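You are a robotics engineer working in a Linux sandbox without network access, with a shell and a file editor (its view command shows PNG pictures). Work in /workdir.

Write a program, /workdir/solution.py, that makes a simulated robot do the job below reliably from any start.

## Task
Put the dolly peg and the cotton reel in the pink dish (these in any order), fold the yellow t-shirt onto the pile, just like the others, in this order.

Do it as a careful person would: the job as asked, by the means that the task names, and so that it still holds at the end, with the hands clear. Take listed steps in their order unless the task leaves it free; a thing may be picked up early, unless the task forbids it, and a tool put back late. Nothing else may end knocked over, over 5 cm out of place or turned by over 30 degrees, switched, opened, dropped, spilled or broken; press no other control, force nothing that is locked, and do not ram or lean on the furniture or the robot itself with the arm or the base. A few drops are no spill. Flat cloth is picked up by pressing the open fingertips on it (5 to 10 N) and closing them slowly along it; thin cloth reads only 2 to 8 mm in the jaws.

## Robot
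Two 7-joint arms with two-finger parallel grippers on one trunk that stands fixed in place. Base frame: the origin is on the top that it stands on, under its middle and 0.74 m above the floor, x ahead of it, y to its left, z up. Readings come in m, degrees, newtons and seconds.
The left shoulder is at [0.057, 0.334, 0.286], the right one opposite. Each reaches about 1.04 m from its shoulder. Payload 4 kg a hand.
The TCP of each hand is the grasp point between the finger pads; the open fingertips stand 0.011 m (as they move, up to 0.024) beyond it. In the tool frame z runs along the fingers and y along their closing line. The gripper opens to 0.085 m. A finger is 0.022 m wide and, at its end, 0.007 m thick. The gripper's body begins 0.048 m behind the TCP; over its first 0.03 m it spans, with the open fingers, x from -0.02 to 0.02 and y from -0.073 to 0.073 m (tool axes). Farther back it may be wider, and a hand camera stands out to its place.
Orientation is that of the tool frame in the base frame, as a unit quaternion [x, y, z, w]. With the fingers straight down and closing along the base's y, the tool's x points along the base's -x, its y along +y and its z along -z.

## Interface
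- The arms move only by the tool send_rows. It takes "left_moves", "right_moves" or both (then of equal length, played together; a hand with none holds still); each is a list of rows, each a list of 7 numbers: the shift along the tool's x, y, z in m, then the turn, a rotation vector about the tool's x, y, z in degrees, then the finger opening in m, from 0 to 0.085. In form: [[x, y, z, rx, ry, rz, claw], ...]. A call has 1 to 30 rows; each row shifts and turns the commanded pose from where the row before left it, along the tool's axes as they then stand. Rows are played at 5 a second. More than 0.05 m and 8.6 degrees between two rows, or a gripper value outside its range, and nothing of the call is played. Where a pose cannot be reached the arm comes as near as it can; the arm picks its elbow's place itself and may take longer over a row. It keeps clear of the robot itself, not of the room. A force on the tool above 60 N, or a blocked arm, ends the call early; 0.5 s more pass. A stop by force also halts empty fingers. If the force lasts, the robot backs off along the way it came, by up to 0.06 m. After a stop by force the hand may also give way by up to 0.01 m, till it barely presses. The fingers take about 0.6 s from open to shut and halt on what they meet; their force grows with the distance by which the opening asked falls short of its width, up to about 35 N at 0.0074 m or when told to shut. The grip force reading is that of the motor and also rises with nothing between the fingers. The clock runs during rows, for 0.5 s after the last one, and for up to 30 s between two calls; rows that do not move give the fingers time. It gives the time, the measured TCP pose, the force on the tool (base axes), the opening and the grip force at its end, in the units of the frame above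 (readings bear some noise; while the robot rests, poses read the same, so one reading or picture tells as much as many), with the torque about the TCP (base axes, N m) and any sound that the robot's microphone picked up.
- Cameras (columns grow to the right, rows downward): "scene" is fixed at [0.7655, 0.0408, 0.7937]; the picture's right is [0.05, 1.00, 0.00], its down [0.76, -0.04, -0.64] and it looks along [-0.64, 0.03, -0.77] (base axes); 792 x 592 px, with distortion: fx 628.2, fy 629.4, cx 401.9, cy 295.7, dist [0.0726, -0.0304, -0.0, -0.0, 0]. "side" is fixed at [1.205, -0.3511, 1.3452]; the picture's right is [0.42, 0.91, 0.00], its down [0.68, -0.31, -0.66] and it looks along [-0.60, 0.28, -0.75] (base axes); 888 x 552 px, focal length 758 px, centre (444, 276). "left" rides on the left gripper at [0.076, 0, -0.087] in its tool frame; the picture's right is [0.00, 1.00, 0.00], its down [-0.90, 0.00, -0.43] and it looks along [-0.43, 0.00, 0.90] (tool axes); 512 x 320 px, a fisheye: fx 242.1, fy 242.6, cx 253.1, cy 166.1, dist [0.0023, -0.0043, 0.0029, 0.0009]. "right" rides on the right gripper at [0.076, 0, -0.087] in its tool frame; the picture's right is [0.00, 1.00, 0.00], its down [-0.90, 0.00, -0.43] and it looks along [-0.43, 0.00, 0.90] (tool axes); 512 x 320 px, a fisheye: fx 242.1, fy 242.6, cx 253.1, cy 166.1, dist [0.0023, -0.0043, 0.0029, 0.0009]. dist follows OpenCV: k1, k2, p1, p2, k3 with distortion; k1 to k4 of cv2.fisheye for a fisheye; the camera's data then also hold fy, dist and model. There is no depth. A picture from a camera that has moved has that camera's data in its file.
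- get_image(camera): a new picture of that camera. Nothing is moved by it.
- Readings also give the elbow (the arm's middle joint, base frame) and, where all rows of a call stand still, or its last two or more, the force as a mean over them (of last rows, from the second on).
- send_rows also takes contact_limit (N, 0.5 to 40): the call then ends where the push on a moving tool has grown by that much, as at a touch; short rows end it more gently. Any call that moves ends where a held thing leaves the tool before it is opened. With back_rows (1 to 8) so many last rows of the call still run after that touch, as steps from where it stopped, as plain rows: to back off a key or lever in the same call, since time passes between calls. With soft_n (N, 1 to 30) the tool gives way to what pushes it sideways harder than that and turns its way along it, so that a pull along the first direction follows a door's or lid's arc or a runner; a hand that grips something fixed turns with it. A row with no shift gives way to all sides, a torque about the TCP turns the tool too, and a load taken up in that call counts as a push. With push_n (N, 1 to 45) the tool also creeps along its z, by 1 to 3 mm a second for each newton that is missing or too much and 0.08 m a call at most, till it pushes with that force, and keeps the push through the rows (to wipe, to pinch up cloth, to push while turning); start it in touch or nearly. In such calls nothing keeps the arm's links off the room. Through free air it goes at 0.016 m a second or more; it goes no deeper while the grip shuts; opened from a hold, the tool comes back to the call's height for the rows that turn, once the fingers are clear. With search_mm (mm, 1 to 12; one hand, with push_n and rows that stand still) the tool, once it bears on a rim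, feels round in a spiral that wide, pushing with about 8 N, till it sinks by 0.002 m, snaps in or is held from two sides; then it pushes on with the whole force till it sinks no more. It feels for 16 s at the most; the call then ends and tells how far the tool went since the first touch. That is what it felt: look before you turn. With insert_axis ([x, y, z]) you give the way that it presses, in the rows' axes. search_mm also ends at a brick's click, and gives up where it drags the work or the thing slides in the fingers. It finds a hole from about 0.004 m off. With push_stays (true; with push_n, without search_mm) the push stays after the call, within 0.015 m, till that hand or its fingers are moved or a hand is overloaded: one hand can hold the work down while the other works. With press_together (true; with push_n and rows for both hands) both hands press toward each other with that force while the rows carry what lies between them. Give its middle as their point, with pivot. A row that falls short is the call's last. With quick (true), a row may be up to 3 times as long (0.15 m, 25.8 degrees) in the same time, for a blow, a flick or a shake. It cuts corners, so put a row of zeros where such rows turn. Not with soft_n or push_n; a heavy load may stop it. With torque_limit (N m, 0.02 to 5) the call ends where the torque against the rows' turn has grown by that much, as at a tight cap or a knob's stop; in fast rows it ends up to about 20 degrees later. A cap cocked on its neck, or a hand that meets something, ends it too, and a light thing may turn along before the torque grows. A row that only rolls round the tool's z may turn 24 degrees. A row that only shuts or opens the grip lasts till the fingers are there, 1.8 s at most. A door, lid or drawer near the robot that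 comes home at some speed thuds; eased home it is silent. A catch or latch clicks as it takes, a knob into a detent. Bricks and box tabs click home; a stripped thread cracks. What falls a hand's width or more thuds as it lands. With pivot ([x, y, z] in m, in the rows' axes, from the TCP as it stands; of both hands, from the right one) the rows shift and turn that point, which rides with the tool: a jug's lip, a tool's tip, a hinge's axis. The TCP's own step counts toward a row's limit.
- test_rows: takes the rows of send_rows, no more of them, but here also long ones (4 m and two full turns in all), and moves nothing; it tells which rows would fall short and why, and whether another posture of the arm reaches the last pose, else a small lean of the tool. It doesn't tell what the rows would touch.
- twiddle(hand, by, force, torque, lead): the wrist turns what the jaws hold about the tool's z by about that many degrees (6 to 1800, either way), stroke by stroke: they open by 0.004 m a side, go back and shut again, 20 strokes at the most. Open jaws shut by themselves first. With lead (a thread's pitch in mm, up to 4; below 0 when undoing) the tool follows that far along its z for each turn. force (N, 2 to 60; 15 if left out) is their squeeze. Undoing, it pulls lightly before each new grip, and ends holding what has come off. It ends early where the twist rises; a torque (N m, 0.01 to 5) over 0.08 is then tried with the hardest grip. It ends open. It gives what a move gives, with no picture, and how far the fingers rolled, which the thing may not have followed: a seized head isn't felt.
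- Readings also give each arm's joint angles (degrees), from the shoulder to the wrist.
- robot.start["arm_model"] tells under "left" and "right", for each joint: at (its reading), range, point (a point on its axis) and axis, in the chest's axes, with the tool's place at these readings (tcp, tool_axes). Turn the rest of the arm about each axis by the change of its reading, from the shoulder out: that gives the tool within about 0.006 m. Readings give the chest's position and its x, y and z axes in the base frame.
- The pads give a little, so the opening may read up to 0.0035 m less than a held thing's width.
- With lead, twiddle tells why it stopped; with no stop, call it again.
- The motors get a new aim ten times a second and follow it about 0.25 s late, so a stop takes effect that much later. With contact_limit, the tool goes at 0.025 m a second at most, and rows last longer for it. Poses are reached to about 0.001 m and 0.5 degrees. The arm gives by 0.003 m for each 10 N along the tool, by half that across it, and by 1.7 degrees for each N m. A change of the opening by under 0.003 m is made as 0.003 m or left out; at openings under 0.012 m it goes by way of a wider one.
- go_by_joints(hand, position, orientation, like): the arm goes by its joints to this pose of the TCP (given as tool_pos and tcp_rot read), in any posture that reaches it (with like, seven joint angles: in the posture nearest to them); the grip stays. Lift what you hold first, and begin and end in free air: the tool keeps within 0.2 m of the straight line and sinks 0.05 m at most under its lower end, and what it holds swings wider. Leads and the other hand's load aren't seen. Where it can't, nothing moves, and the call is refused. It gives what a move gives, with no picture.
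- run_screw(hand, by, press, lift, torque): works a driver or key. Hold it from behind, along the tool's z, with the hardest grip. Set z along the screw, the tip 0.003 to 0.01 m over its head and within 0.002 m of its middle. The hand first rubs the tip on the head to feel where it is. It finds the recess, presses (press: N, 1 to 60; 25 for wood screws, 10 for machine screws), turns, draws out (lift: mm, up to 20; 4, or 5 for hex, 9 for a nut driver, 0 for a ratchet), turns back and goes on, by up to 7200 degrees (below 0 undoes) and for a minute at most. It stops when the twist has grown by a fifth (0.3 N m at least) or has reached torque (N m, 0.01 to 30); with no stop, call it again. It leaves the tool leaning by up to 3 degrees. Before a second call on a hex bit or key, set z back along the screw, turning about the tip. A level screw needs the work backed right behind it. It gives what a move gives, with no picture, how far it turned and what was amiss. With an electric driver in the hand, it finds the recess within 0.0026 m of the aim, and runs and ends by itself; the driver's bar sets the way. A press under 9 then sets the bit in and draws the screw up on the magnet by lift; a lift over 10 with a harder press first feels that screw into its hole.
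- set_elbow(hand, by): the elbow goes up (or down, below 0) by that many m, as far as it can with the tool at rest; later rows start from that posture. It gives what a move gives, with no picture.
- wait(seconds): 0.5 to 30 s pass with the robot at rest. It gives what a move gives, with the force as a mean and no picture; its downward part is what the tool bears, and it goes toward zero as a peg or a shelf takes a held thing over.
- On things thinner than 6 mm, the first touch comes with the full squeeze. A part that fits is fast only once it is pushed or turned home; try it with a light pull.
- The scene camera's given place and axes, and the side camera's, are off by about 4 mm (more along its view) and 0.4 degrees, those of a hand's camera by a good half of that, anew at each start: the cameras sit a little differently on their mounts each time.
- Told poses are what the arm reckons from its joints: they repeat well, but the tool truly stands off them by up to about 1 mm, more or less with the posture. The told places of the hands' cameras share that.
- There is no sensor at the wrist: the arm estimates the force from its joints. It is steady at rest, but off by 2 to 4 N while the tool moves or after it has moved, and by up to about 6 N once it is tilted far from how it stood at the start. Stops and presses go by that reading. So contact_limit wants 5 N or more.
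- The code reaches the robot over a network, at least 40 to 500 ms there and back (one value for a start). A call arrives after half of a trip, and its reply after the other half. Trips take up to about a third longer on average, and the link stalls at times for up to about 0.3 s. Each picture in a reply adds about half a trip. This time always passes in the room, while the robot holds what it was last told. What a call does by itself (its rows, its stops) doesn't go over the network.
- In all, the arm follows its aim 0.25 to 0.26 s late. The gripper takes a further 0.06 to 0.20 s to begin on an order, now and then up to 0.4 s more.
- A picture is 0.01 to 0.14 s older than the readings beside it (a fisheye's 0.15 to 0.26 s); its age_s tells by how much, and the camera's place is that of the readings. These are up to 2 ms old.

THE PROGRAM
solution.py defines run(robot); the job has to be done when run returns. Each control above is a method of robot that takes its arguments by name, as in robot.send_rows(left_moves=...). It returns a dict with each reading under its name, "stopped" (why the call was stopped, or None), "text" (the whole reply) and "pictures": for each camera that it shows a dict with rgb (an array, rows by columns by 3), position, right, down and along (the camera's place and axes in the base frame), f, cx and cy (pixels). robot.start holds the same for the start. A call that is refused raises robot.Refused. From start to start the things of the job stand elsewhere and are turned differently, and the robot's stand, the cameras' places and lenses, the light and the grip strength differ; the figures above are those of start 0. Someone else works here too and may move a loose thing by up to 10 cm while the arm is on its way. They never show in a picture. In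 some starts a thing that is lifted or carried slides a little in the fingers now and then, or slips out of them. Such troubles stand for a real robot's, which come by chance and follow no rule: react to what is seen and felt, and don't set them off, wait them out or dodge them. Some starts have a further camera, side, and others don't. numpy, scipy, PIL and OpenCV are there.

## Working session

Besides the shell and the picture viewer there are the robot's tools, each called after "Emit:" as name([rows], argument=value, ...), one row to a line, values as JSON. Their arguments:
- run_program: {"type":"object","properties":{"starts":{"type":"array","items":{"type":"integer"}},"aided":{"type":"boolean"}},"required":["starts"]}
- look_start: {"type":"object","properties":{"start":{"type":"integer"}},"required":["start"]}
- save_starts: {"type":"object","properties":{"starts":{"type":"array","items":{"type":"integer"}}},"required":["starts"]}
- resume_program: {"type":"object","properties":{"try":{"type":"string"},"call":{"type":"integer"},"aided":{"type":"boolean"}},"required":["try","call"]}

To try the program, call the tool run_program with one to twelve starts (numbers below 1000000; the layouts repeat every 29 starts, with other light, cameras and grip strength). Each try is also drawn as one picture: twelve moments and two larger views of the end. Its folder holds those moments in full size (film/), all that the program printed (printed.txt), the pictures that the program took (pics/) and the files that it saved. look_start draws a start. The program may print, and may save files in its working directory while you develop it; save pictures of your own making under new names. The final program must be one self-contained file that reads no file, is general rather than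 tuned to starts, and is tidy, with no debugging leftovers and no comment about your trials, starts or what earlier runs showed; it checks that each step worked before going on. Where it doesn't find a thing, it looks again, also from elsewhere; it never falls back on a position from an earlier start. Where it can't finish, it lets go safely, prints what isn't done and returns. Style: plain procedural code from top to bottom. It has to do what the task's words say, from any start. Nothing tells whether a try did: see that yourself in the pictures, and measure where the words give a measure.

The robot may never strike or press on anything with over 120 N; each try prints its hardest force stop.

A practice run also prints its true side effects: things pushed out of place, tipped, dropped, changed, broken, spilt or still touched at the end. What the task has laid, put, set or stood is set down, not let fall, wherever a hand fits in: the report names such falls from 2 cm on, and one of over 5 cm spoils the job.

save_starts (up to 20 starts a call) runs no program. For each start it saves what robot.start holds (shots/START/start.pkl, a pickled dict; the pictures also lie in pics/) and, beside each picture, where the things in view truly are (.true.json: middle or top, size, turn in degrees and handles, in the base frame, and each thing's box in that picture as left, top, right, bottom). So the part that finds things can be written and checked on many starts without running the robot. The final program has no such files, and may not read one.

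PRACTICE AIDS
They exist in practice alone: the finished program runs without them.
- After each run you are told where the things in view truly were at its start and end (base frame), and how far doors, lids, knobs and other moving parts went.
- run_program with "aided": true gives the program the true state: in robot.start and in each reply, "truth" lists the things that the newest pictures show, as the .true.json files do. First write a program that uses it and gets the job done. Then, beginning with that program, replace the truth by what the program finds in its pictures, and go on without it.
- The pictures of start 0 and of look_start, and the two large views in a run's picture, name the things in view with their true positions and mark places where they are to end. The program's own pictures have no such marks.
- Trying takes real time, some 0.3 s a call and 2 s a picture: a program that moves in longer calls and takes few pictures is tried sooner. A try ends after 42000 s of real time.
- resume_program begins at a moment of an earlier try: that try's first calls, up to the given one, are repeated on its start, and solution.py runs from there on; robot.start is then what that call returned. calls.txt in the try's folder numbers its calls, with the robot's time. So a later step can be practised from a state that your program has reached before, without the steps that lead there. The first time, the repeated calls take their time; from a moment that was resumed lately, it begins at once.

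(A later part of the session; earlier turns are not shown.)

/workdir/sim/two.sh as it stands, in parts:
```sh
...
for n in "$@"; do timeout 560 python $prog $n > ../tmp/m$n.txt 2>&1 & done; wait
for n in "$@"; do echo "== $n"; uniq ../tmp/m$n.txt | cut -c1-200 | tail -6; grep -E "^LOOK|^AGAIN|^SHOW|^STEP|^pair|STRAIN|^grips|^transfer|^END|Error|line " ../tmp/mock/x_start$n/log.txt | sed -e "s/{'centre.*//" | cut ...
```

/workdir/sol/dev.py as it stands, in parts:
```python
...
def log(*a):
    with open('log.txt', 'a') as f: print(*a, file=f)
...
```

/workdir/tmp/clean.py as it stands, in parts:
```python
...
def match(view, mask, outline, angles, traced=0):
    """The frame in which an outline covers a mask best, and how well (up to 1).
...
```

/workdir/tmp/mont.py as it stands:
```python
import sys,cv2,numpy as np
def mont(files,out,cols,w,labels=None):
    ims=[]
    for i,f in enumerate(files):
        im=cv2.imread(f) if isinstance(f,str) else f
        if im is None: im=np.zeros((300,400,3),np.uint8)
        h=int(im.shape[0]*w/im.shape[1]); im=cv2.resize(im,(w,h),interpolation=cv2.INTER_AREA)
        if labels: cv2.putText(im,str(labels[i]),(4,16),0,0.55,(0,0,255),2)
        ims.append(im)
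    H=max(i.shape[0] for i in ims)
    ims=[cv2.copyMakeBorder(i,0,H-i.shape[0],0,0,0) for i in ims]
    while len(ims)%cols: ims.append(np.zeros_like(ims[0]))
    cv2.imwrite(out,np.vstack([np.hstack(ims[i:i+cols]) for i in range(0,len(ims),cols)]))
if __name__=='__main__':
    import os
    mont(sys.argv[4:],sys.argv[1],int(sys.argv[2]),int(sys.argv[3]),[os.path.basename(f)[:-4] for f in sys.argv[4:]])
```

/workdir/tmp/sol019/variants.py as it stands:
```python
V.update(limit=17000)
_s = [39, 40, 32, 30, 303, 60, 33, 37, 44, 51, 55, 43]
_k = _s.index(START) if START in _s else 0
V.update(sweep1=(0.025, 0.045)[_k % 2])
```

```bash
cd /workdir; cat sim/go2.py | cut -c1-260; echo ----; cat sim/go4.py | cut -c1-260; cat sol/variants.py; tail -8 sol/dev.py | cut -c1-160
```

```text
import sys,os
from mock import *
from mont import mont
n=int(sys.argv[1])
d=f'/workdir/tmp/mock/x_start{n}';os.makedirs(d,exist_ok=True);os.chdir(d);os.system('rm -f *')
G={};exec(compile(open('/workdir/solution.py').read(),'/workdir/solution.py','exec'),G);now=G['now']
m=Mock(n,c=float(os.environ.get('C',.024)));t=time.time()
for k in('dolly peg','cotton reel','pink dish'): m.L.pop(k,None)
def _run(robot):
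    G['begin'](robot);G['survey'](robot);p=G['find_pile'](robot);now['pile']=(p[0],np.pi*(n%29 in(10,11))+G['wrap'](p[1],np.pi));G['choose_work_place']()
    sg=G['SIDE'][now['hands'][0]];x,y=now['work'];m.flat(np.array([x,y+sg*.21]),-sg*90,int(os.environ.get('UP',1)));U=m.cl.U
    X=m.cl.X;k=X[:,0]<x-.09;X[k,0]=2*(x-.09)-X[k,0];X[k,2]=.012;m.cl.advance(300)
    now['pictures']=[G['take_picture'](robot,h) for h in HANDS]
    ok=G['fold_sides'](robot,*G['look_over'](robot,now['work']+[.06,0],.52));print('sides',ok)
    ok=ok and G['fold_in_half'](robot);print('half',ok)
    ok=ok and G['put_on_pile'](robot);print('put',ok)
    print('neat',ok and G['lies_neatly'](robot))
G['_run']=_run;G['run'](m);print('sim %.0f real %.0f calls %d'%(m.t,time.time()-t,m.calls))
if m.film: mont(m.film[-48:],'film.png',8,250)
----
import sys,os
from mock import *
from mont import mont
n=int(sys.argv[1])
d=f'/workdir/tmp/mock/x_start{n}';os.makedirs(d,exist_ok=True);os.chdir(d);os.system('rm -f *')
G={};exec(compile(open('/workdir/solution.py').read(),'/workdir/solution.py','exec'),G);now=G['now']
G['V'].update(eval(os.environ.get('V','{}')))
C=float(os.environ.get('C',.024))
m=Mock(n,c=C,mut=float(os.environ.get('MU',.6)));t=time.time()
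for k in('dolly peg','cotton reel','pink dish'): m.L.pop(k,None)
def roll(s,z,at,r):
    "fold the part s>at over, about radius r (for z=0)"
    a=np.clip((s-at)/r,0,np.pi);rest=np.maximum(s-at-np.pi*r,0);R=r-z
    return np.where(s>at,at+R*np.sin(a)-rest,s),np.where(s>at,r-R*np.cos(a),z)
def _run(robot):
    G['begin'](robot);now['table']=(np.array(m.L['table'][::2]),np.array(m.L['table'][1::2]));now['room']=(now['table'][0]-.02,now['table'][1]+[.25,.03])
    P=m.L['folded teal t-shirt'];now['pile']=(np.array(P['centre'][:2]),np.radians(P['yaw']-90));G['choose_work_place']();now['dish']=(np.array([9,9.]),0)
    for h in HANDS: G['stand_up'](robot,h,G['rest_pose'](h))
    sg=G['SIDE'][now['hands'][0]];x,y=now['work'];U=m.cl.U
    u,v=U[:,0].copy(),U[:,1].copy();z=0*u
    u,z=roll(u,z,.083,.004);u,z=roll(-u,z,.08,.0075);v,z=roll(v,z,.195,.019)
    fr=(np.array([x+.04,y+sg*.21]),-sg*np.pi/2);m.cl.X[:,:2]=G['place'](fr,np.c_[u,v]);m.cl.X[:,2]=z+.002;m.cl.V[:]=0;m.cl.advance(300)
    now['shirt']=(G['place'](fr,[0,.11]),fr[1])
    side=[];run=m.run
    def spy(T,goal):
        run(T,goal)
        if any(m.g.values()) and T<.3:
            a=now['pile'][1];side.append(np.vstack([draw(m.cl,260,np.r_[now['pile'][0],.14],(np.sin(a),-np.cos(a),.15),600),draw(m.cl,260,np.r_[now['pile'][0],.14],(np.cos(a),np.sin(a),.3),600)]))
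    m.run=spy
    try: print('put',G['put_on_pile'](robot),G['lies_neatly'](robot))
    except ZeroDivisionError as e: print('EXC',e)
    a=now['pile'][1];side.append(np.vstack([draw(m.cl,260,np.r_[now['pile'][0],.14],(np.sin(a),-np.cos(a),.15),600),draw(m.cl,260,np.r_[now['pile'][0],.05],(0.01,0,1),600)]))
    mont(side[-28::3],'side.png',5,260) if 0 else cv2.imwrite('side.png',np.hstack(side[:-1][-18::3]+side[-1:]))
G['_run']=_run;G['run'](m);print('sim %.0f real %.0f calls %d'%(m.t,time.time()-t,m.calls))
if m.film: mont(m.film[-48:],'film.png',4,400)
V.update(limit=21000, again=True)
        if max(c) > 0.8: log('   STRAIN', h, np.round(max(c), 2), int(np.argmax(c)), '/', n, tr[h][np.argmax(c), :6])
    return tr


_neat = lies_neatly
def lies_neatly(robot):
    neat = _neat(robot); log('REALLY', neat)
    return neat and not V.get('again')
```

```bash
cd /workdir/sim; sed -i "s/G\['put_on_pile'\](robot),G\['lies_neatly'\](robot))/G['put_on_pile'](robot,0),G['lies_neatly'](robot),G['put_on_pile'](robot,.042),G['lies_neatly'](robot))/" go4.py; sed -i "s/G\['put_on_pile'\](robot);/G['put_on_pile'](robot,0);/" go2.py; (timeout 280 python go4.py 0 > ../tmp/m0.txt 2>&1 &  timeout 280 python go2.py 2 > ../tmp/m2.txt 2>&1; wait); for n in 0 2; do echo == $n; uniq ../tmp/m$n.txt | cut -c1-200 | tail -6; grep -E "^LOOK|^AGAIN|^SHOW|^pair|^REALLY|^shift|^END|Error|line " ../tmp/mock/x_start$n/log.txt | sed -e "s/{'centre.*//" | cut -c1-200; done
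```

```text
== 0
  !! overstretch 0.131 of 0.090
  !! overstretch 0.140 of 0.084
  !! overstretch 0.139 of 0.084
  !! overstretch 0.138 of 0.084
put True False True False
sim 56 real 40 calls 21
SHOW folded 0.172 0.210 1.00 
pair 0.91 right [ 0.338  0.197  0.012 -0.664 -0.551  0.203] -> [ 0.2    0.474  0.062 -1.606] left [ 0.206  0.195  0.012  0.453 -0.486 -0.437] -> [ 0.208  0.605  0.062 -1.606]
SHOW lifted 0 1721 
SHOW over 
shift -0.18818654365666776
SHOW down 
SHOW end 0.187 0.194 0.98 
END [ 0.011  0.023  0.002 -0.045] 0.7546234130859528
REALLY False
SHOW folded 0.185 0.191 0.99 
pair 0.44 left [ 0.166  0.615  0.054  1.066  0.158 -0.087] -> [0.22  0.609 0.062 1.536] right [ 0.158  0.477  0.054 -0.784 -0.219  0.472] -> [ 0.211  0.471  0.062 -1.606]
SHOW lifted 0 1852 
SHOW over 
shift -0.09377324187962764
SHOW down 
SHOW end 0.191 0.197 0.95 
END [ 0.01   0.005  0.01  -0.023] 2.9548393487930293
REALLY False
== 2
sides True
half False
put False
neat False
sim 52 real 18 calls 20
SHOW side 1 0.52 0.80 0.332 
SHOW side -1 0.82 0.00 0.332 
pair 0.10 right [ 0.462 -0.515  0.008  1.553  0.     0.   ] -> [ 0.274 -0.511  0.018  1.571] left [ 0.383 -0.192  0.008 -1.588  0.    -0.   ] -> [ 0.185 -0.186  0.018 -1.571]
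SHOW down 
SHOW near 0.92 0.417 
LOOK whole 0.92/0.88 up 0 L 0.417 excess -0.022 [0.212 0.069 0.131 0.388] 92.1370531734936
pair 0.10 right [ 0.461 -0.498  0.008  1.608 -0.     0.   ] -> [ 0.305 -0.491  0.018  1.608] left [ 0.368 -0.183  0.008 -1.533  0.     0.   ] -> [ 0.375 -0.169  0.018 -1.533]
SHOW down 
SHOW folded 0.286 0.406 0.85 
```

Emit:
run_program(starts=[58,63,64,65,67,70,69,73,62,61,75,77], aided=true)

```text
start 58: the program ran to its end; ended at 959 s after 326 calls; force stops 0; side effects: child tee is still touched; picture: runs/020_start58/film.png
truly, at the start (base frame, m): dolly peg middle [0.262, 0.011, 0.008], turned -147.0 degrees; dolly dish top [0.196, -0.175, 0.004], turned 81.0 degrees; cotton reel middle [0.456, -0.14, 0.021], turned 151.0 degrees; yellow t-shirt middle [0.195, 0.216, 0.03], its own corners (two of the hem, then the upper outer ends) [[0.231, 0.226, 0.002], [0.255, 0.173, 0.002], [0.25, 0.214, 0.023], [0.167, 0.197, 0.001]], the middle of its top edge [0.203, 0.144, 0.003], 21% lying open; pink dish middle [0.196, -0.175, 0.018], turned 81.0 degrees; folded teal t-shirt middle [0.263, 0.537, 0.031], turned 88.0 degrees; folded red t-shirt middle [0.264, 0.548, 0.01], turned 85.0 degrees
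truly, at the end (base frame, m): dolly peg middle [0.203, -0.182, 0.012], turned 169.0 degrees; dolly dish top [0.2, -0.168, 0.004], turned 80.0 degrees; cotton reel middle [0.181, -0.14, 0.025], turned -155.0 degrees; yellow t-shirt middle [0.309, 0.041, 0.014], its own corners (two of the hem, then the upper outer ends) [[0.333, 0.145, 0.004], [0.24, 0.093, 0.011], [0.319, 0.08, 0.004], [0.284, 0.066, 0.02]], the middle of its top edge [0.312, 0.148, 0.002], 25% lying open; pink dish middle [0.2, -0.168, 0.018], turned 80.0 degrees; folded teal t-shirt middle [0.263, 0.537, 0.031], turned 88.0 degrees; folded red t-shirt middle [0.264, 0.548, 0.01], turned 85.0 degrees
                 ~~~~~~~~~~~~~~~^^^^^^^^^^^^^^^^^^^^^^^^^^^^^^^^^^^^^^^^^^^^^^^^^^^^^^^^^^^^^^^^^^^^^^^^^^^
  File "solution.py", line 1517, in call
    if _time.time() - _T0 > V.get('limit', 7000): raise TimeoutError
                                                  ^^^^^^^^^^^^^^^^^^
TimeoutError

start 63: the program ran to its end; ended at 1110 s after 394 calls; force stops 0; side effects: child tee is still touched; picture: runs/020_start63/film.png
truly, at the start (base frame, m): dolly peg middle [0.273, -0.037, 0.008], turned -178.0 degrees; dolly dish top [0.184, -0.187, 0.004], turned 55.0 degrees; cotton reel middle [0.198, 0.028, 0.021], turned 69.0 degrees; yellow t-shirt middle [0.16, 0.196, 0.03], its own corners (two of the hem, then the upper outer ends) [[0.195, 0.206, 0.002], [0.221, 0.153, 0.002], [0.215, 0.194, 0.023], [0.132, 0.176, 0.001]], the middle of its top edge [0.169, 0.124, 0.003], 21% lying open; pink dish middle [0.184, -0.187, 0.018], turned 55.0 degrees; folded teal t-shirt middle [0.294, 0.516, 0.031], turned 76.0 degrees; folded red t-shirt middle [0.298, 0.526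, 0.01], turned 74.0 degrees
truly, at the end (base frame, m): dolly peg middle [0.324, -0.39, 0.012], turned 170.0 degrees; dolly dish top [0.326, -0.376, 0.004], turned 84.0 degrees; cotton reel middle [0.299, -0.346, 0.025], turned 131.0 degrees; yellow t-shirt middle [0.315, 0.025, 0.009], its own corners (two of the hem, then the upper outer ends) [[0.395, -0.182, 0.015], [0.247, -0.188, 0.007], [0.355, 0.152, 0.005], [0.309, 0.139, 0.015]], the middle of its top edge [0.325, 0.212, 0.002], 47% lying open; pink dish middle [0.326, -0.376, 0.018], turned 84.0 degrees; folded teal t-shirt middle [0.294, 0.516, 0.031], turned 76.0 degrees; folded red t-shirt middle [0.298, 0.526, 0.01], turned 74.0 degrees
                 ~~~~~~~~~~~~~~~^^^^^^^^^^^^^^^^^^^^^^^^^^^^^^^^^^^^^^^^^^^^^^^^^^^^^^^^^^^^^^^^^^^^^^^^^^^
  File "solution.py", line 1517, in call
    if _time.time() - _T0 > V.get('limit', 7000): raise TimeoutError
                                                  ^^^^^^^^^^^^^^^^^^
TimeoutError

start 64: the program ran to its end; ended at 997 s after 354 calls; force stops 0; side effects: child tee is still touched; picture: runs/020_start64/film.png
truly, at the start (base frame, m): dolly peg middle [0.35, -0.181, 0.008], turned -3.0 degrees; dolly dish top [0.173, -0.025, 0.004], turned 75.0 degrees; cotton reel middle [0.337, -0.053, 0.021], turned -52.0 degrees; yellow t-shirt middle [0.229, 0.139, 0.03], its own corners (two of the hem, then the upper outer ends) [[0.262, 0.155, 0.002], [0.296, 0.107, 0.002], [0.284, 0.147, 0.023], [0.205, 0.115, 0.001]], the middle of its top edge [0.25, 0.07, 0.003], 21% lying open; pink dish middle [0.173, -0.025, 0.018], turned 75.0 degrees; folded teal t-shirt middle [0.258, 0.537, 0.031], turned 96.0 degrees
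truly, at the end (base frame, m): dolly peg middle [0.364, -0.366, 0.012], turned 9.0 degrees; dolly dish top [0.349, -0.348, 0.004], turned 102.0 degrees; cotton reel middle [0.322, -0.33, 0.025], turned 18.0 degrees; yellow t-shirt middle [0.308, 0.575, 0.056], its own corners (two of the hem, then the upper outer ends) [[0.178, 0.495, 0.002], [0.191, 0.573, 0.056], [0.366, 0.623, 0.068], [0.324, 0.6, 0.107]], the middle of its top edge [0.339, 0.678, 0.064], 30% lying open; folded teal t-shirt middle [0.289, 0.561, 0.031], turned 100.0 degrees; folded red t-shirt middle [0.282, 0.559, 0.01], turned 97.0 degrees; pink dish middle [0.349, -0.348, 0.018], turned 102.0 degrees
                 ~~~~~~~~~~~~~~~^^^^^^^^^^^^^^^^^^^^^^^^^^^^^^^^^^^^^^^^^^^^^^^^^^^^^^^^^^^^^^^^^^^^^^^^^^^
  File "solution.py", line 1517, in call
    if _time.time() - _T0 > V.get('limit', 7000): raise TimeoutError
                                                  ^^^^^^^^^^^^^^^^^^
TimeoutError

start 65: the program ran to its end; ended at 913 s after 320 calls; force stops 0; side effects: child tee is still touched; picture: runs/020_start65/film.png
truly, at the start (base frame, m): dolly peg middle [0.385, -0.119, 0.008], turned 137.0 degrees; dolly dish top [0.232, -0.152, 0.004], turned -23.0 degrees; cotton reel middle [0.438, -0.032, 0.021], turned 32.0 degrees; yellow t-shirt middle [0.272, 0.125, 0.03], its own corners (two of the hem, then the upper outer ends) [[0.306, 0.114, 0.002], [0.297, 0.056, 0.002], [0.316, 0.093, 0.023], [0.237, 0.125, 0.001]], the middle of its top edge [0.238, 0.062, 0.003], 21% lying open; folded teal t-shirt middle [0.316, 0.405, 0.031], turned 83.0 degrees; folded red t-shirt middle [0.318, 0.419, 0.01], turned 80.0 degrees; pink dish middle [0.232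, -0.152, 0.018], turned -23.0 degrees
truly, at the end (base frame, m): dolly peg middle [0.279, -0.394, 0.012], turned -121.0 degrees; dolly dish top [0.301, -0.394, 0.004], turned -28.0 degrees; cotton reel middle [0.336, -0.38, 0.025], turned 29.0 degrees; yellow t-shirt middle [0.219, 0.044, 0.006], its own corners (two of the hem, then the upper outer ends) [[0.117, 0.236, 0.029], [0.308, 0.277, 0.011], [0.478, -0.018, 0.004], [0.043, -0.111, 0.02]], the middle of its top edge [0.246, -0.139, 0.002], 84% lying open; folded teal t-shirt middle [0.316, 0.405, 0.031], turned 83.0 degrees; folded red t-shirt middle [0.318, 0.419, 0.01], turned 80.0 degrees; pink dish middle [0.301, -0.394, 0.018], turned -28.0 degrees
                 ~~~~~~~~~~~~~~~^^^^^^^^^^^^^^^^^^^^^^^^^^^^^^^^^^^^^^^^^^^^^^^^^^^^^^^^^^^^^^^^^^^^^^^^^^^
  File "solution.py", line 1517, in call
    if _time.time() - _T0 > V.get('limit', 7000): raise TimeoutError
                                                  ^^^^^^^^^^^^^^^^^^
TimeoutError

start 67: the program ran to its end; ended at 319 s after 212 calls; force stops 0; side effects: none; picture: runs/020_start67/film.png
truly, at the start (base frame, m): dolly peg middle [0.377, -0.073, 0.008], turned 111.0 degrees; dolly dish top [0.249, -0.108, 0.004], turned -176.0 degrees; cotton reel middle [0.417, 0.034, 0.021], turned -26.0 degrees; yellow t-shirt middle [0.222, 0.185, 0.03], its own corners (two of the hem, then the upper outer ends) [[0.256, 0.171, 0.002], [0.243, 0.114, 0.002], [0.264, 0.15, 0.023], [0.188, 0.187, 0.001]], the middle of its top edge [0.185, 0.124, 0.003], 21% lying open; pink dish middle [0.249, -0.108, 0.018], turned -176.0 degrees; folded teal t-shirt middle [0.267, 0.395, 0.031], turned 106.0 degrees; folded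 red t-shirt middle [0.265, 0.398, 0.01], turned 104.0 degrees
truly, at the end (base frame, m): dolly peg middle [0.377, -0.073, 0.008], turned 111.0 degrees; dolly dish top [0.249, -0.108, 0.004], turned -176.0 degrees; cotton reel middle [0.418, -0.047, 0.021], turned -24.0 degrees; yellow t-shirt middle [0.222, 0.185, 0.03], its own corners (two of the hem, then the upper outer ends) [[0.256, 0.171, 0.002], [0.243, 0.114, 0.002], [0.264, 0.15, 0.023], [0.188, 0.187, 0.001]], the middle of its top edge [0.185, 0.124, 0.003], 21% lying open; folded teal t-shirt middle [0.267, 0.395, 0.031], turned 106.0 degrees; folded red t-shirt middle [0.265, 0.398, 0.01], turned 104.0 degrees
Not done: the reel is not in the dish; the peg is not in the dish; the t-shirt is not folded onto the pile

start 70: the program ran to its end; ended at 998 s after 382 calls; force stops 0; side effects: child tee is still touched; picture: runs/020_start70/film.png
truly, at the start (base frame, m): dolly peg middle [0.257, -0.032, 0.008], turned 54.0 degrees; dolly dish top [0.06, -0.143, 0.004], turned 75.0 degrees; cotton reel middle [0.403, 0.057, 0.021], turned 106.0 degrees; yellow t-shirt middle [0.261, 0.247, 0.03], its own corners (two of the hem, then the upper outer ends) [[0.297, 0.257, 0.002], [0.321, 0.204, 0.002], [0.316, 0.245, 0.023], [0.233, 0.228, 0.001]], the middle of its top edge [0.269, 0.176, 0.003], 21% lying open; folded teal t-shirt middle [0.259, 0.602, 0.031], turned 91.0 degrees; folded red t-shirt middle [0.259, 0.61, 0.01], turned 89.0 degrees
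truly, at the end (base frame, m): dolly peg middle [0.372, 0.413, 0.012], turned 18.0 degrees; dolly dish top [0.352, 0.425, 0.004], turned 107.0 degrees; cotton reel middle [0.322, 0.436, 0.025], turned -176.0 degrees; yellow t-shirt middle [0.331, 0.151, 0.047], its own corners (two of the hem, then the upper outer ends) [[0.338, -0.013, 0.002], [0.305, 0.029, 0.007], [0.264, 0.189, 0.003], [0.276, 0.149, 0.004]], the middle of its top edge [0.313, 0.296, 0.199], 27% lying open; pink dish middle [0.352, 0.425, 0.018], turned 107.0 degrees; folded teal t-shirt middle [0.258, 0.602, 0.031], turned 91.0 degrees; folded red t-shirt middle [0.259, 0.61, 0.01], turned 89.0 degrees
                 ~~~~~~~~~~~~~~~^^^^^^^^^^^^^^^^^^^^^^^^^^^^^^^^^^^^^^^^^^^^^^^^^^^^^^^^^^^^^^^^^^^^^^^^^^^
  File "solution.py", line 1517, in call
    if _time.time() - _T0 > V.get('limit', 7000): raise TimeoutError
                                                  ^^^^^^^^^^^^^^^^^^
TimeoutError

start 69: the program ran to its end; ended at 1061 s after 382 calls; force stops 0; side effects: child tee is still touched; picture: runs/020_start69/film.png
truly, at the start (base frame, m): dolly peg middle [0.075, 0.591, 0.008], turned 163.0 degrees; dolly dish top [0.231, 0.674, 0.004], turned -104.0 degrees; cotton reel middle [0.01, 0.532, 0.021], turned 93.0 degrees; yellow t-shirt middle [0.244, 0.286, 0.03], its own corners (two of the hem, then the upper outer ends) [[0.208, 0.28, 0.002], [0.189, 0.335, 0.002], [0.19, 0.294, 0.023], [0.274, 0.302, 0.001]], the middle of its top edge [0.244, 0.358, 0.003], 21% lying open; folded teal t-shirt middle [0.233, 0.045, 0.031], turned -77.0 degrees; folded red t-shirt middle [0.235, 0.043, 0.01], turned -80.0 degrees; pink dish middle [0.231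, 0.674, 0.018], turned -104.0 degrees
truly, at the end (base frame, m): dolly peg middle [0.23, 0.79, 0.012], turned 167.0 degrees; dolly dish top [0.224, 0.807, 0.004], turned -103.0 degrees; cotton reel middle [0.203, 0.834, 0.025], turned 97.0 degrees; yellow t-shirt middle [0.328, 0.42, 0.315], its own corners (two of the hem, then the upper outer ends) [[0.318, 0.262, 0.128], [0.327, 0.2, 0.403], [0.327, 0.538, 0.49], [0.373, 0.493, 0.088]], the middle of its top edge [0.279, 0.528, 0.322], 12% lying open; folded teal t-shirt middle [0.232, 0.045, 0.031], turned -77.0 degrees
                 ~~~~~~~~~~~~~~~^^^^^^^^^^^^^^^^^^^^^^^^^^^^^^^^^^^^^^^^^^^^^^^^^^^^^^^^^^^^^^^^^^^^^^^^^^^
  File "solution.py", line 1517, in call
    if _time.time() - _T0 > V.get('limit', 7000): raise TimeoutError
                                                  ^^^^^^^^^^^^^^^^^^
TimeoutError

start 73: the program ran to its end; ended at 1069 s after 426 calls; force stops 0; side effects: child tee is still touched; picture: runs/020_start73/film.png
truly, at the start (base frame, m): dolly peg middle [0.356, -0.567, 0.008], turned -22.0 degrees; dolly dish top [0.125, -0.673, 0.004], turned 109.0 degrees; cotton reel middle [0.21, -0.497, 0.021], turned -100.0 degrees; yellow t-shirt middle [0.253, -0.33, 0.03], its own corners (two of the hem, then the upper outer ends) [[0.288, -0.32, 0.002], [0.314, -0.373, 0.002], [0.308, -0.331, 0.023], [0.225, -0.35, 0.001]], the middle of its top edge [0.262, -0.402, 0.003], 21% lying open; folded teal t-shirt middle [0.229, 0.114, 0.031], turned 112.0 degrees; folded red t-shirt middle [0.227, 0.121, 0.01], turned 109.0 degrees; pink dish middle [0.125, -0.673, 0.018], turned 109.0 degrees
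truly, at the end (base frame, m): dolly peg middle [0.113, -0.757, 0.012], turned 18.0 degrees; dolly dish top [0.122, -0.771, 0.004], turned 107.0 degrees; cotton reel middle [0.158, -0.782, 0.025], turned -127.0 degrees; yellow t-shirt middle [0.237, 0.144, 0.056], its own corners (two of the hem, then the upper outer ends) [[0.166, 0.031, 0.045], [0.163, 0.178, 0.046], [0.209, 0.128, 0.059], [0.217, 0.176, 0.076]], the middle of its top edge [0.161, 0.138, 0.06], 27% lying open; folded red t-shirt middle [0.224, 0.13, 0.01], turned 113.0 degrees; folded teal t-shirt middle [0.212, 0.119, 0.031], turned 114.0 degrees
                 ~~~~~~~~~~~~~~~^^^^^^^^^^^^^^^^^^^^^^^^^^^^^^^^^^^^^^^^^^^^^^^^^^^^^^^^^^^^^^^^^^^^^^^^^^^
  File "solution.py", line 1517, in call
    if _time.time() - _T0 > V.get('limit', 7000): raise TimeoutError
                                                  ^^^^^^^^^^^^^^^^^^
TimeoutError

start 62: the program ran to its end; ended at 991 s after 357 calls; force stops 0; side effects: child tee is still touched; picture: runs/020_start62/film.png
truly, at the start (base frame, m): dolly peg middle [0.356, -0.562, 0.008], turned -73.0 degrees; dolly dish top [0.164, -0.517, 0.004], turned 106.0 degrees; cotton reel middle [0.418, -0.512, 0.021], turned -90.0 degrees; yellow t-shirt middle [0.274, -0.351, 0.03], its own corners (two of the hem, then the upper outer ends) [[0.31, -0.354, 0.002], [0.314, -0.413, 0.002], [0.324, -0.372, 0.023], [0.24, -0.359, 0.001]], the middle of its top edge [0.255, -0.42, 0.003], 21% lying open; pink dish middle [0.164, -0.517, 0.018], turned 106.0 degrees; folded teal t-shirt middle [0.239, -0.029, 0.031], turned 103.0 degrees; folded red t-shirt middle [0.237, -0.027, 0.01], turned 101.0 degrees
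truly, at the end (base frame, m): dolly peg middle [0.156, -0.776, 0.012], turned -10.0 degrees; dolly dish top [0.151, -0.794, 0.004], turned 78.0 degrees; cotton reel middle [0.18, -0.827, 0.025], turned -162.0 degrees; yellow t-shirt middle [0.316, -0.509, 0.057], its own corners (two of the hem, then the upper outer ends) [[0.278, -0.319, 0.002], [0.365, -0.484, 0.002], [0.358, -0.665, 0.184], [0.375, -0.378, 0.001]], the middle of its top edge [0.327, -0.577, 0.015], 27% lying open; pink dish middle [0.151, -0.794, 0.018], turned 78.0 degrees; folded teal t-shirt middle [0.239, -0.027, 0.031], turned 104.0 degrees; folded red t-shirt middle [0.237, -0.027, 0.01], turned 101.0 degrees
 note(robot.send_rows(**rows, **options))["stopped"]
                    ~~~~~~~~~~~~~~~^^^^^^^^^^^^^^^^^^^
  File "solution.py", line 1517, in call
    if _time.time() - _T0 > V.get('limit', 7000): raise TimeoutError
                                                  ^^^^^^^^^^^^^^^^^^
TimeoutError

start 61: the program ran to its end; ended at 1160 s after 434 calls; force stops 0; side effects: child tee is still touched; picture: runs/020_start61/film.png
truly, at the start (base frame, m): dolly peg middle [0.228, -0.098, 0.008], turned -114.0 degrees; dolly dish top [0.008, -0.162, 0.004], turned 85.0 degrees; cotton reel middle [0.383, 0.076, 0.021], turned 2.0 degrees; yellow t-shirt middle [0.123, 0.164, 0.03], its own corners (two of the hem, then the upper outer ends) [[0.158, 0.177, 0.002], [0.187, 0.126, 0.002], [0.178, 0.167, 0.023], [0.097, 0.142, 0.001]], the middle of its top edge [0.138, 0.093, 0.003], 21% lying open
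truly, at the end (base frame, m): dolly peg middle [0.333, -0.386, 0.012], turned 120.0 degrees; dolly dish top [0.351, -0.373, 0.004], turned 25.0 degrees; cotton reel middle [0.35, -0.329, 0.02], turned -93.0 degrees; yellow t-shirt middle [0.276, -0.088, 0.012], its own corners (two of the hem, then the upper outer ends) [[0.228, -0.163, 0.042], [0.319, -0.176, 0.012], [0.287, -0.129, 0.026], [0.323, -0.126, 0.005]], the middle of its top edge [0.299, -0.184, 0.011], 24% lying open; pink dish middle [0.351, -0.373, 0.018], turned 25.0 degrees
                 ~~~~~~~~~~~~~~~^^^^^^^^^^^^^^^^^^^^^^^^^^^^^^^^^^^^^^^^^^^^^^^^^^^^^^^^^^^^^^^^^^^^^^^^^^^
  File "solution.py", line 1517, in call
    if _time.time() - _T0 > V.get('limit', 7000): raise TimeoutError
                                                  ^^^^^^^^^^^^^^^^^^
TimeoutError

start 75: the program ran to its end; ended at 946 s after 378 calls; force stops 0; side effects: child tee is still touched; picture: runs/020_start75/film.png
truly, at the start (base frame, m): dolly peg middle [0.363, 0.143, 0.008], turned 85.0 degrees; dolly dish top [0.225, -0.164, 0.004], turned 136.0 degrees; cotton reel middle [0.399, 0.033, 0.021], turned 167.0 degrees; yellow t-shirt middle [0.26, 0.284, 0.03], its own corners (two of the hem, then the upper outer ends) [[0.294, 0.27, 0.002], [0.281, 0.213, 0.002], [0.302, 0.249, 0.023], [0.226, 0.286, 0.001]], the middle of its top edge [0.223, 0.222, 0.003], 21% lying open; pink dish middle [0.225, -0.164, 0.018], turned 136.0 degrees; folded teal t-shirt middle [0.205, 0.546, 0.031], turned 100.0 degrees; folded red t-shirt middle [0.203, 0.548, 0.01], turned 97.0 degrees
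truly, at the end (base frame, m): dolly peg middle [0.336, -0.331, 0.012], turned -167.0 degrees; dolly dish top [0.35, -0.346, 0.004], turned 106.0 degrees; cotton reel middle [0.384, -0.361, 0.025], turned 121.0 degrees; yellow t-shirt middle [0.254, 0.012, 0.007], its own corners (two of the hem, then the upper outer ends) [[0.326, -0.167, 0.002], [0.161, -0.19, 0.017], [0.257, 0.152, 0.011], [0.441, 0.072, 0.001]], the middle of its top edge [0.244, 0.195, 0.002], 62% lying open; pink dish middle [0.35, -0.346, 0.018], turned 106.0 degrees
                 ~~~~~~~~~~~~~~~^^^^^^^^^^^^^^^^^^^^^^^^^^^^^^^^^^^^^^^^^^^^^^^^^^^^^^^^^^^^^^^^^^^^^^^^^^^
  File "solution.py", line 1517, in call
    if _time.time() - _T0 > V.get('limit', 7000): raise TimeoutError
                                                  ^^^^^^^^^^^^^^^^^^
TimeoutError

start 77: the program ran to its end; ended at 950 s after 366 calls; force stops 0; side effects: child tee is still touched; picture: runs/020_start77/film.png
truly, at the start (base frame, m): dolly peg middle [0.387, -0.09, 0.008], turned 171.0 degrees; dolly dish top [0.153, -0.198, 0.004], turned 74.0 degrees; cotton reel middle [0.289, -0.127, 0.021], turned 1.0 degrees; yellow t-shirt middle [0.203, 0.141, 0.03], its own corners (two of the hem, then the upper outer ends) [[0.24, 0.142, 0.002], [0.251, 0.085, 0.002], [0.256, 0.126, 0.023], [0.171, 0.129, 0.001]], the middle of its top edge [0.194, 0.07, 0.003], 21% lying open
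truly, at the end (base frame, m): dolly peg middle [0.274, -0.391, 0.012], turned 160.0 degrees; dolly dish top [0.274, -0.374, 0.004], turned 71.0 degrees; cotton reel middle [0.255, -0.349, 0.025], turned 41.0 degrees; yellow t-shirt middle [0.35, 0.219, 0.022], its own corners (two of the hem, then the upper outer ends) [[0.269, 0.227, 0.011], [0.321, 0.282, 0.028], [0.279, 0.235, 0.01], [0.362, 0.09, 0.001]], the middle of its top edge [0.304, 0.132, 0.002], 26% lying open; folded teal t-shirt middle [0.296, 0.511, 0.031], turned 104.0 degrees; folded red t-shirt middle [0.294, 0.513, 0.01], turned 102.0 degrees
 note(robot.send_rows(**rows, **options))["stopped"]
                    ~~~~~~~~~~~~~~~^^^^^^^^^^^^^^^^^^^
  File "solution.py", line 1517, in call
    if _time.time() - _T0 > V.get('limit', 7000): raise TimeoutError
                                                  ^^^^^^^^^^^^^^^^^^
TimeoutError
```

```bash
cd /workdir; cp -r sol tmp/sol020; cd runs; cat > ../tmp/sq.py <<'E'
import glob,re,sys
for d in sorted(glob.glob('/workdir/runs/'+sys.argv[1]+'_start*')):
    out=[];t=0
    for l in open(d+'/log.txt'):
        m=re.match(r'\d+ t=([\d.]+)',l)
        if m and float(m[1])>0: t=float(m[1])
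        w=l.split()
        if l.startswith('SHOW trail'): out.append('t')
        elif l.startswith('SHOW tee') and float(w[2])>=0.85: out.append('T')
        elif l.startswith('SHOW near'): out.append('%d'%round(100*float(w[2])))
        elif l.startswith('LOOK'): out[-1]+=('u' if w[4]=='1' else 'd')+'(%+.0f)'%(1000*float(w[8]))
        elif l.startswith('SHOW folded'): out.append('[%s %s %s %s]@%d'%('S' if float(w[3])>0.3 else 'P',w[2][2:],w[3][2:],w[4][2:],t))
        elif l.startswith('SHOW lifted'): out.append('lift%s'%w[2])
        elif l.startswith('SHOW end'): out.append('E(%s %s %s'%(w[2][2:],w[3][2:],w[4][2:]))
        elif l.startswith('END'): v=[float(x) for x in re.findall(r'-?[\d.]+(?:e-?\d+)?',l)];out.append('| %d %d %d %d | %d°)'%(*[round(1000*x) for x in v[:4]],v[4]))
        elif l.startswith('REALLY'): out.append('OK' if w[1]=='True' else 'NO')
        elif l.startswith('AGAIN'): out.append('||@%d\n      '%t)
    print(d.split('start')[1].ljust(3),' '.join(out).replace('t t','tt').replace('t t','tt'))
E
python ../tmp/sq.py 020
```

```text
58  tt 78d(+14) 94u(-3) 82d(-23) t 55 t 83d(-9) 92u(+6) 85d(+3) t 52 t 81d(-19) 91u(-3) 90d(+7) [S 187 404 92]@870 [P 186 200 97]@943
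61  tt 76d(+11) 92u(-19) 85d(-36) t 73d(-1) 90u(-21) 91d(-16) [S 173 409 99]@627 [P 178 201 98]@701 lift0 E(188 198 96 | 5 6 8 -21 | 3°) NO [P 186 196 96]@761 ||@761
       tt 74d(-23) 91u(-29) 92d(-18) [S 174 416 97]@1043 [P 175 208 99]@1082 lift633 [P 178 206 98]@1114 lift334 [P 186 203 97]@1144
62  tt 84u(+5) 92d(-16) [S 178 415 98]@335 [P 187 213 94]@411 lift61 E(188 203 96 | 11 -23 0 13 | -2°) NO [P 186 202 96]@447 lift0 E(198 204 96 | 1 -12 26 2 | -2°) NO ||@482
       ttttttt T 65 94u(-19) 79d(-55) t
63  tt ||@334
       t 66 t 79u(+9) 88d(+17) 86u(-1) 90d(-2) [S 175 407 96]@658 [P 180 197 96]@732 lift422 [P 186 197 95]@761 lift0 E(192 186 94 | 2 -10 15 -18 | 0°) NO [P 190 185 94]@816 lift0 E(199 185 95 | 12 -28 13 -2 | 0°) NO ||@850
       tt 83u(+8) 91d(+8)
64  tt 77d(+9) 92u(+6) 86d(-43) t 60 t 73 t 73 t 78d(+14) 84u(+12) 88d(+0) 91u(+8) 94d(+0) [S 176 417 98]@840 [P 172 209 99]@880 lift21 E(186 254 86 | 31 -29 3 54 | 12°) NO [P 185 251 86]@930 lift0 E(190 267 82 | 26 12 6 27 | 20°) NO ||@970
      
65  tt 75d(+2) ttt T 70d(-46) 81d(+1) 93u(-11) 87d(+1) 91u(-1) 91d(-3) [S 172 407 97]@658 [P 174 198 98]@698 lift0 E(177 211 96 | -2 1 6 -5 | 1°) OK [P 177 208 97]@753 lift0 E(185 205 95 | -4 -13 16 4 | -1°) OK ||@789
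       tt
67  
69  ttt 84u(+8) 91d(+6) [S 181 412 98]@467 [P 187 203 95]@545 lift724 [P 198 202 94]@577 lift0 E(191 232 87 | 44 -10 0 21 | 22°) NO [P 190 230 87]@647 lift0 E(206 323 81 | 66 5 10 83 | 26°) NO ||@688
       ttt T tt T
70  tt 67 ttttt 66 t 77u(-8) 90d(-34) 88u(-4) 87d(-11) 92u(-5) 89d(-4) [S 174 408 95]@787 [P 177 200 96]@853 lift0 E(176 190 96 | -2 -10 4 -15 | -1°) NO [P 173 188 97]@894 lift0 E(182 199 98 | -5 -19 15 7 | -5°) OK ||@925
       t
73  ttt T 86u(-26) 92d(-15) [S 170 415 00]@394 [P 174 202 99]@456 lift459 [P 182 200 99]@483 lift0 E(189 291 85 | -12 -11 31 92 | -7°) NO [P 187 289 85]@530 ||@530
       t 70d(-2) 92u(-20) 91d(-11) [S 178 417 99]@758 [P 180 214 99]@839 lift481 [P 189 214 96]@868 lift0 E(201 189 94 | 13 -15 14 -9 | -6°) NO [P 200 187 94]@911 [P 201 187 93]@950 lift0 E(234 176 91 | 52 -30 7 -6 | -7°) NO ||@989
      
75  tt T 63 85d(-21) 93u(-7) 91d(+7) [S 176 412 95]@383 [P 178 203 97]@424 lift1769 [P 180 200 97]@456 lift1092 [P 192 200 97]@480 lift0 E(191 206 97 | 6 8 11 -16 | 0°) OK [P 189 205 97]@522 lift0 E(196 201 96 | -2 -4 24 -3 | -4°) NO ||@566
       t 91d(+6) [S 163 417 00]@696 [P 164 208 99]@733 lift0 E(169 202 98 | -5 -11 4 1 | -3°) OK [P 167 201 98]@786 lift0 E(184 200 98 | -6 -7 28 8 | -10°) NO ||@822
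       t 79d(+7)
77  tt 82d(+6) 83u(-1) 84d(+1) t 70d(+8) 88u(-14) 86d(-3) 87u(+0) 89d(-2) [S 173 413 92]@578 [P 174 198 95]@648 lift0 E(178 209 93 | 0 6 5 -11 | 2°) OK [P 176 206 93]@694 lift0 E(182 206 93 | 2 -17 7 8 | -4°) OK ||@727
       ttttt
```

```bash
cd /workdir/runs; head -70 020_start67/log.txt | cut -c1-170 | grep -v "^      [lr] "; grep -c . 020_start67/log.txt; grep -h "leant\|STOP\|hardest" 020_start*/log.txt | grep -v "as much as was asked" | cut -c1-110 | sort | uniq -c | sort -rn | head
```

```text
1 t=8.3 real=24 stand_up/survey {'hand': 'right'}
2 t=16.5 real=48 stand_up/survey {'hand': 'left'}
3 t=17.9 real=53 survey {'left_moves': 1, 'right_moves': 1}
4 t=0.0 real=55 take_picture/survey {'camera': 'left'}
5 t=0.0 real=58 take_picture/survey {'camera': 'right'}
6 t=21.3 real=69 survey {'left_moves': 5, 'right_moves': 5}
7 t=0.0 real=71 take_picture/survey {'camera': 'left'}
8 t=0.0 real=73 take_picture/survey {'camera': 'right'}
9 t=24.7 real=85 travel/rest/survey {'left_moves': 5, 'right_moves': 5}
table (array([-0.216, -0.546]), array([0.494, 0.85 ])) (array([-0.236, -0.566]), array([0.744, 0.88 ]))
10 t=28.3 real=100 travel/look_at/find {'right_moves': 8}
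11 t=0.0 real=103 take_picture/look_at/find/find_dish {'camera': 'right'}
near dish ((array([ 0.251, -0.106]), np.float64(1.6231562043547265)), np.float64(0.9511316872427984))
contents 0.0
12 t=31.9 real=116 travel/rest/find {'right_moves': 8}
13 t=34.0 real=125 travel/look_at/find {'left_moves': 7}
14 t=0.0 real=128 take_picture/look_at/find/put_in_dish {'camera': 'left'}
near reel ((array([0.414, 0.032]), np.float64(1.5707963267948966)), np.float64(0.759998779296875))
15 t=37.3 real=140 travel/rest/take_small {'left_moves': 7}
16 t=40.0 real=149 take_small/put_in_dish {'right_moves': 9}
17 t=0.0 real=152 take_picture/take_small/put_in_dish {'camera': 'right'}
18 t=41.4 real=156 take_small/put_in_dish {'right_moves': 2}
19 t=0.0 real=158 take_picture/take_small/put_in_dish {'camera': 'right'}
20 t=44.6 real=169 travel/rest/put_in_dish {'right_moves': 10}
21 t=0.0 real=170 take_picture/put_in_dish {'camera': 'left'}
22 t=0.0 real=173 take_picture/put_in_dish {'camera': 'right'}
23 t=48.3 real=185 travel/look_at/find_dish {'right_moves': 8}
24 t=0.0 real=187 take_picture/look_at/find_dish/put_in_dish {'camera': 'right'}
contents 0.0
25 t=51.1 real=197 travel/look_at/find {'right_moves': 4}
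26 t=0.0 real=199 take_picture/look_at/find/put_in_dish {'camera': 'right'}
near reel ((array([ 0.411, -0.048]), np.float64(1.5707963267948966)), np.float64(0.7599989318847657))
27 t=53.6 real=206 take_small/put_in_dish {'right_moves': 3}
28 t=0.0 real=208 take_picture/take_small/put_in_dish {'camera': 'right'}
29 t=56.2 real=215 travel/rest/put_in_dish {'right_moves': 8}
30 t=0.0 real=218 take_picture/put_in_dish {'camera': 'left'}
31 t=0.0 real=220 take_picture/put_in_dish {'camera': 'right'}
32 t=59.4 real=229 travel/look_at/find_dish {'right_moves': 8}
33 t=0.0 real=231 take_picture/look_at/find_dish/put_in_dish {'camera': 'right'}
contents 0.0
34 t=62.1 real=241 travel/look_at/find {'right_moves': 4}
35 t=0.0 real=244 take_picture/look_at/find/put_in_dish {'camera': 'right'}
36 t=65.3 real=253 travel/rest/find {'right_moves': 7}
37 t=68.2 real=263 travel/look_at/find {'left_moves': 7}
38 t=0.0 real=265 take_picture/look_at/find/put_in_dish {'camera': 'left'}
39 t=71.3 real=275 travel/rest/find {'left_moves': 7}
375
    115       # hardest press of base, trunk or arm so far: 86 N
      1       STOP stopped in row 8 (left hand): the arm was blocked (arm near the other arm); the commanded pose is n
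      1       STOP stopped in row 6 (left hand): the arm was blocked (upper arm on something outside); the commanded p
      1       STOP stopped in row 19 (right hand): the arm was blocked (hand on the other arm); the commanded pose is 
      1       STOP stopped in row 13 (left hand): the held thing left the tool; the commanded pose is now the measured
      1       STOP stopped in row 11 (right hand): the arm was blocked (hand on the other arm); the commanded pose is 
      1       STOP stopped in row 11 (left hand): the held thing left the tool; the commanded pose is now the measured
      1       STOP stopped in row 10 (right hand): the held thing left the tool; the commanded pose is now the measure
      1       # the left upper arm leant on something, up to 87 N
      1       # the left upper arm leant on something, up to 6 N
```

```bash
cd /workdir/runs; for s in $(grep -l "blocked\|leant" 020_start*/log.txt); do echo "== $s $(grep -m1 ^table $s | tr -d 'ary()')"; grep -B5 "STOP.*blocked" $s | grep -v "hardest\|stops so" | cut -c1-175; done; cd 020_start67; ls pics | sed -n '1,24p' | tr '\n' ' '; python - <<'E'
import glob,cv2,numpy as np
fs=sorted(glob.glob('pics/*.png'));fs=[f for f in fs if 'scene' not in f and 'side' not in f]
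ims=[]
for f in fs[7:10]+fs[12:15]:
    im=cv2.imread(f);cv2.putText(im,f[5:],(2,14),0,.5,(0,0,255),1);ims.append(im)
cv2.imwrite('/workdir/tmp/o.png',np.vstack([np.hstack(ims[i:i+3]) for i in (0,3)]))
E
```

```text
== 020_start73/log.txt tble [-0.216, -0.946], [0.494, 0.45 ] [-0.236, -0.966], [0.744, 0.48 ]
   STRAIN right 3.4 7 / 12 [ 0.231  0.069  0.194  1.104 -0.309  0.456]
   STRAIN left 3.4 7 / 12 [ 0.195  0.044  0.179 -0.385  0.275  0.753]
355 t=923.2 real=18898 press_and_shut/pinch/put_on_pile {'right_moves': 27, 'left_moves': 27}
      l [0.1804, 0.0455, 0.2034] F[0.7, 1.9, -0.3] o0.0619 g0.0 q[117, 27, 42, 108, 7, 70, -60]
      r [0.2637, -0.0167, 0.1893] F[-0.8, -3.1, -1.4] o0.0619 g0.0 q[-15, 72, -104, 114, 52, 66, -35]
      STOP stopped in row 19 (right hand): the arm was blocked (hand on the other arm); the commanded pose is now the measured one
--
   STRAIN right 3.41 0 / 7 [ 0.254 -0.005  0.162  1.108 -0.354  0.403]
   STRAIN left 3.56 0 / 7 [ 0.19   0.06   0.177 -0.332  0.324  0.44 ]
357 t=928.3 real=18920 press_and_shut/pinch/put_on_pile {'right_moves': 17, 'left_moves': 17}
      l [0.1603, 0.0522, 0.1593] F[1.7, -0.7, 1.3] o0.0619 g0.1 q[124, 23, 42, 122, 9, 51, -68]
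      r [0.2323, 0.0546, 0.1819] F[1.4, -1.5, -2.5] o0.0619 g0.0 q[28, 61, -86, 90, 53, 95, -36]
      STOP stopped in row 11 (right hand): the arm was blocked (hand on the other arm); the commanded pose is now the measured one
--
   STRAIN right 4.78 0 / 6 [ 0.231  0.047  0.148  1.374 -0.042 -0.192]
   STRAIN left 7.93 0 / 6 [ 0.171  0.06   0.13  -0.387  0.359  0.229]
359 t=932.7 real=18937 press_and_shut/pinch/put_on_pile {'right_moves': 12, 'left_moves': 12}
      l [0.1869, 0.0389, 0.1597] F[0.5, 1.0, 0.7] o0.0624 g0.2 q[96, 25, 32, 111, -6, 61, -31]
      r [0.1892, 0.1334, 0.1642] F[0.8, -0.7, -1.7] o0.0619 g0.0 q[36, 61, -81, 84, 53, 86, -33]
      STOP stopped in row 8 (left hand): the arm was blocked (arm near the other arm); the commanded pose is now the measured one
== 020_start75/log.txt tble [-0.224, -0.446], [0.486, 0.958] [-0.244, -0.466], [0.736, 0.988]
      l [0.1345, 0.6087, 0.0869] F[-0.1, 0.0, 0.2] o0.0496 g0.1 q[52, -63, 86, 137, 72, 74, 69]
      r [0.1768, 0.4544, 0.0845] F[0.1, -0.4, 1.5] o0.0499 g0.0 q[82, 66, 21, 43, -43, 57, -134]
210 t=506.5 real=10812 let_go/lay_down/put_on_pile {'left_moves': 7, 'right_moves': 7}
      l [0.0906, 0.5939, 0.0916] F[-0.3, -1.2, -0.8] o0.0496 g0.0 q[46, -63, 84, 138, 68, 77, 77]
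      r [0.133, 0.4382, 0.0843] F[-0.4, -1.2, 2.6] o0.0499 g0.0 q[71, 72, 7, 37, -53, 70, -126]
      STOP stopped in row 6 (left hand): the arm was blocked (upper arm on something outside); the commanded pose is now the measured one
000_left.json 000_left.png 000_right.json 000_right.png 000_scene.json 000_scene.png 000_side.json 000_side.png 006_left.json 006_left.png 007_right.json 007_right.png 009_left.json 009_left.png 010_right.json 010_right.png 015_right.json 015_right.png 019_left.json 019_left.png 023_right.json 023_right.png 025_right.json 025_right.png 
```

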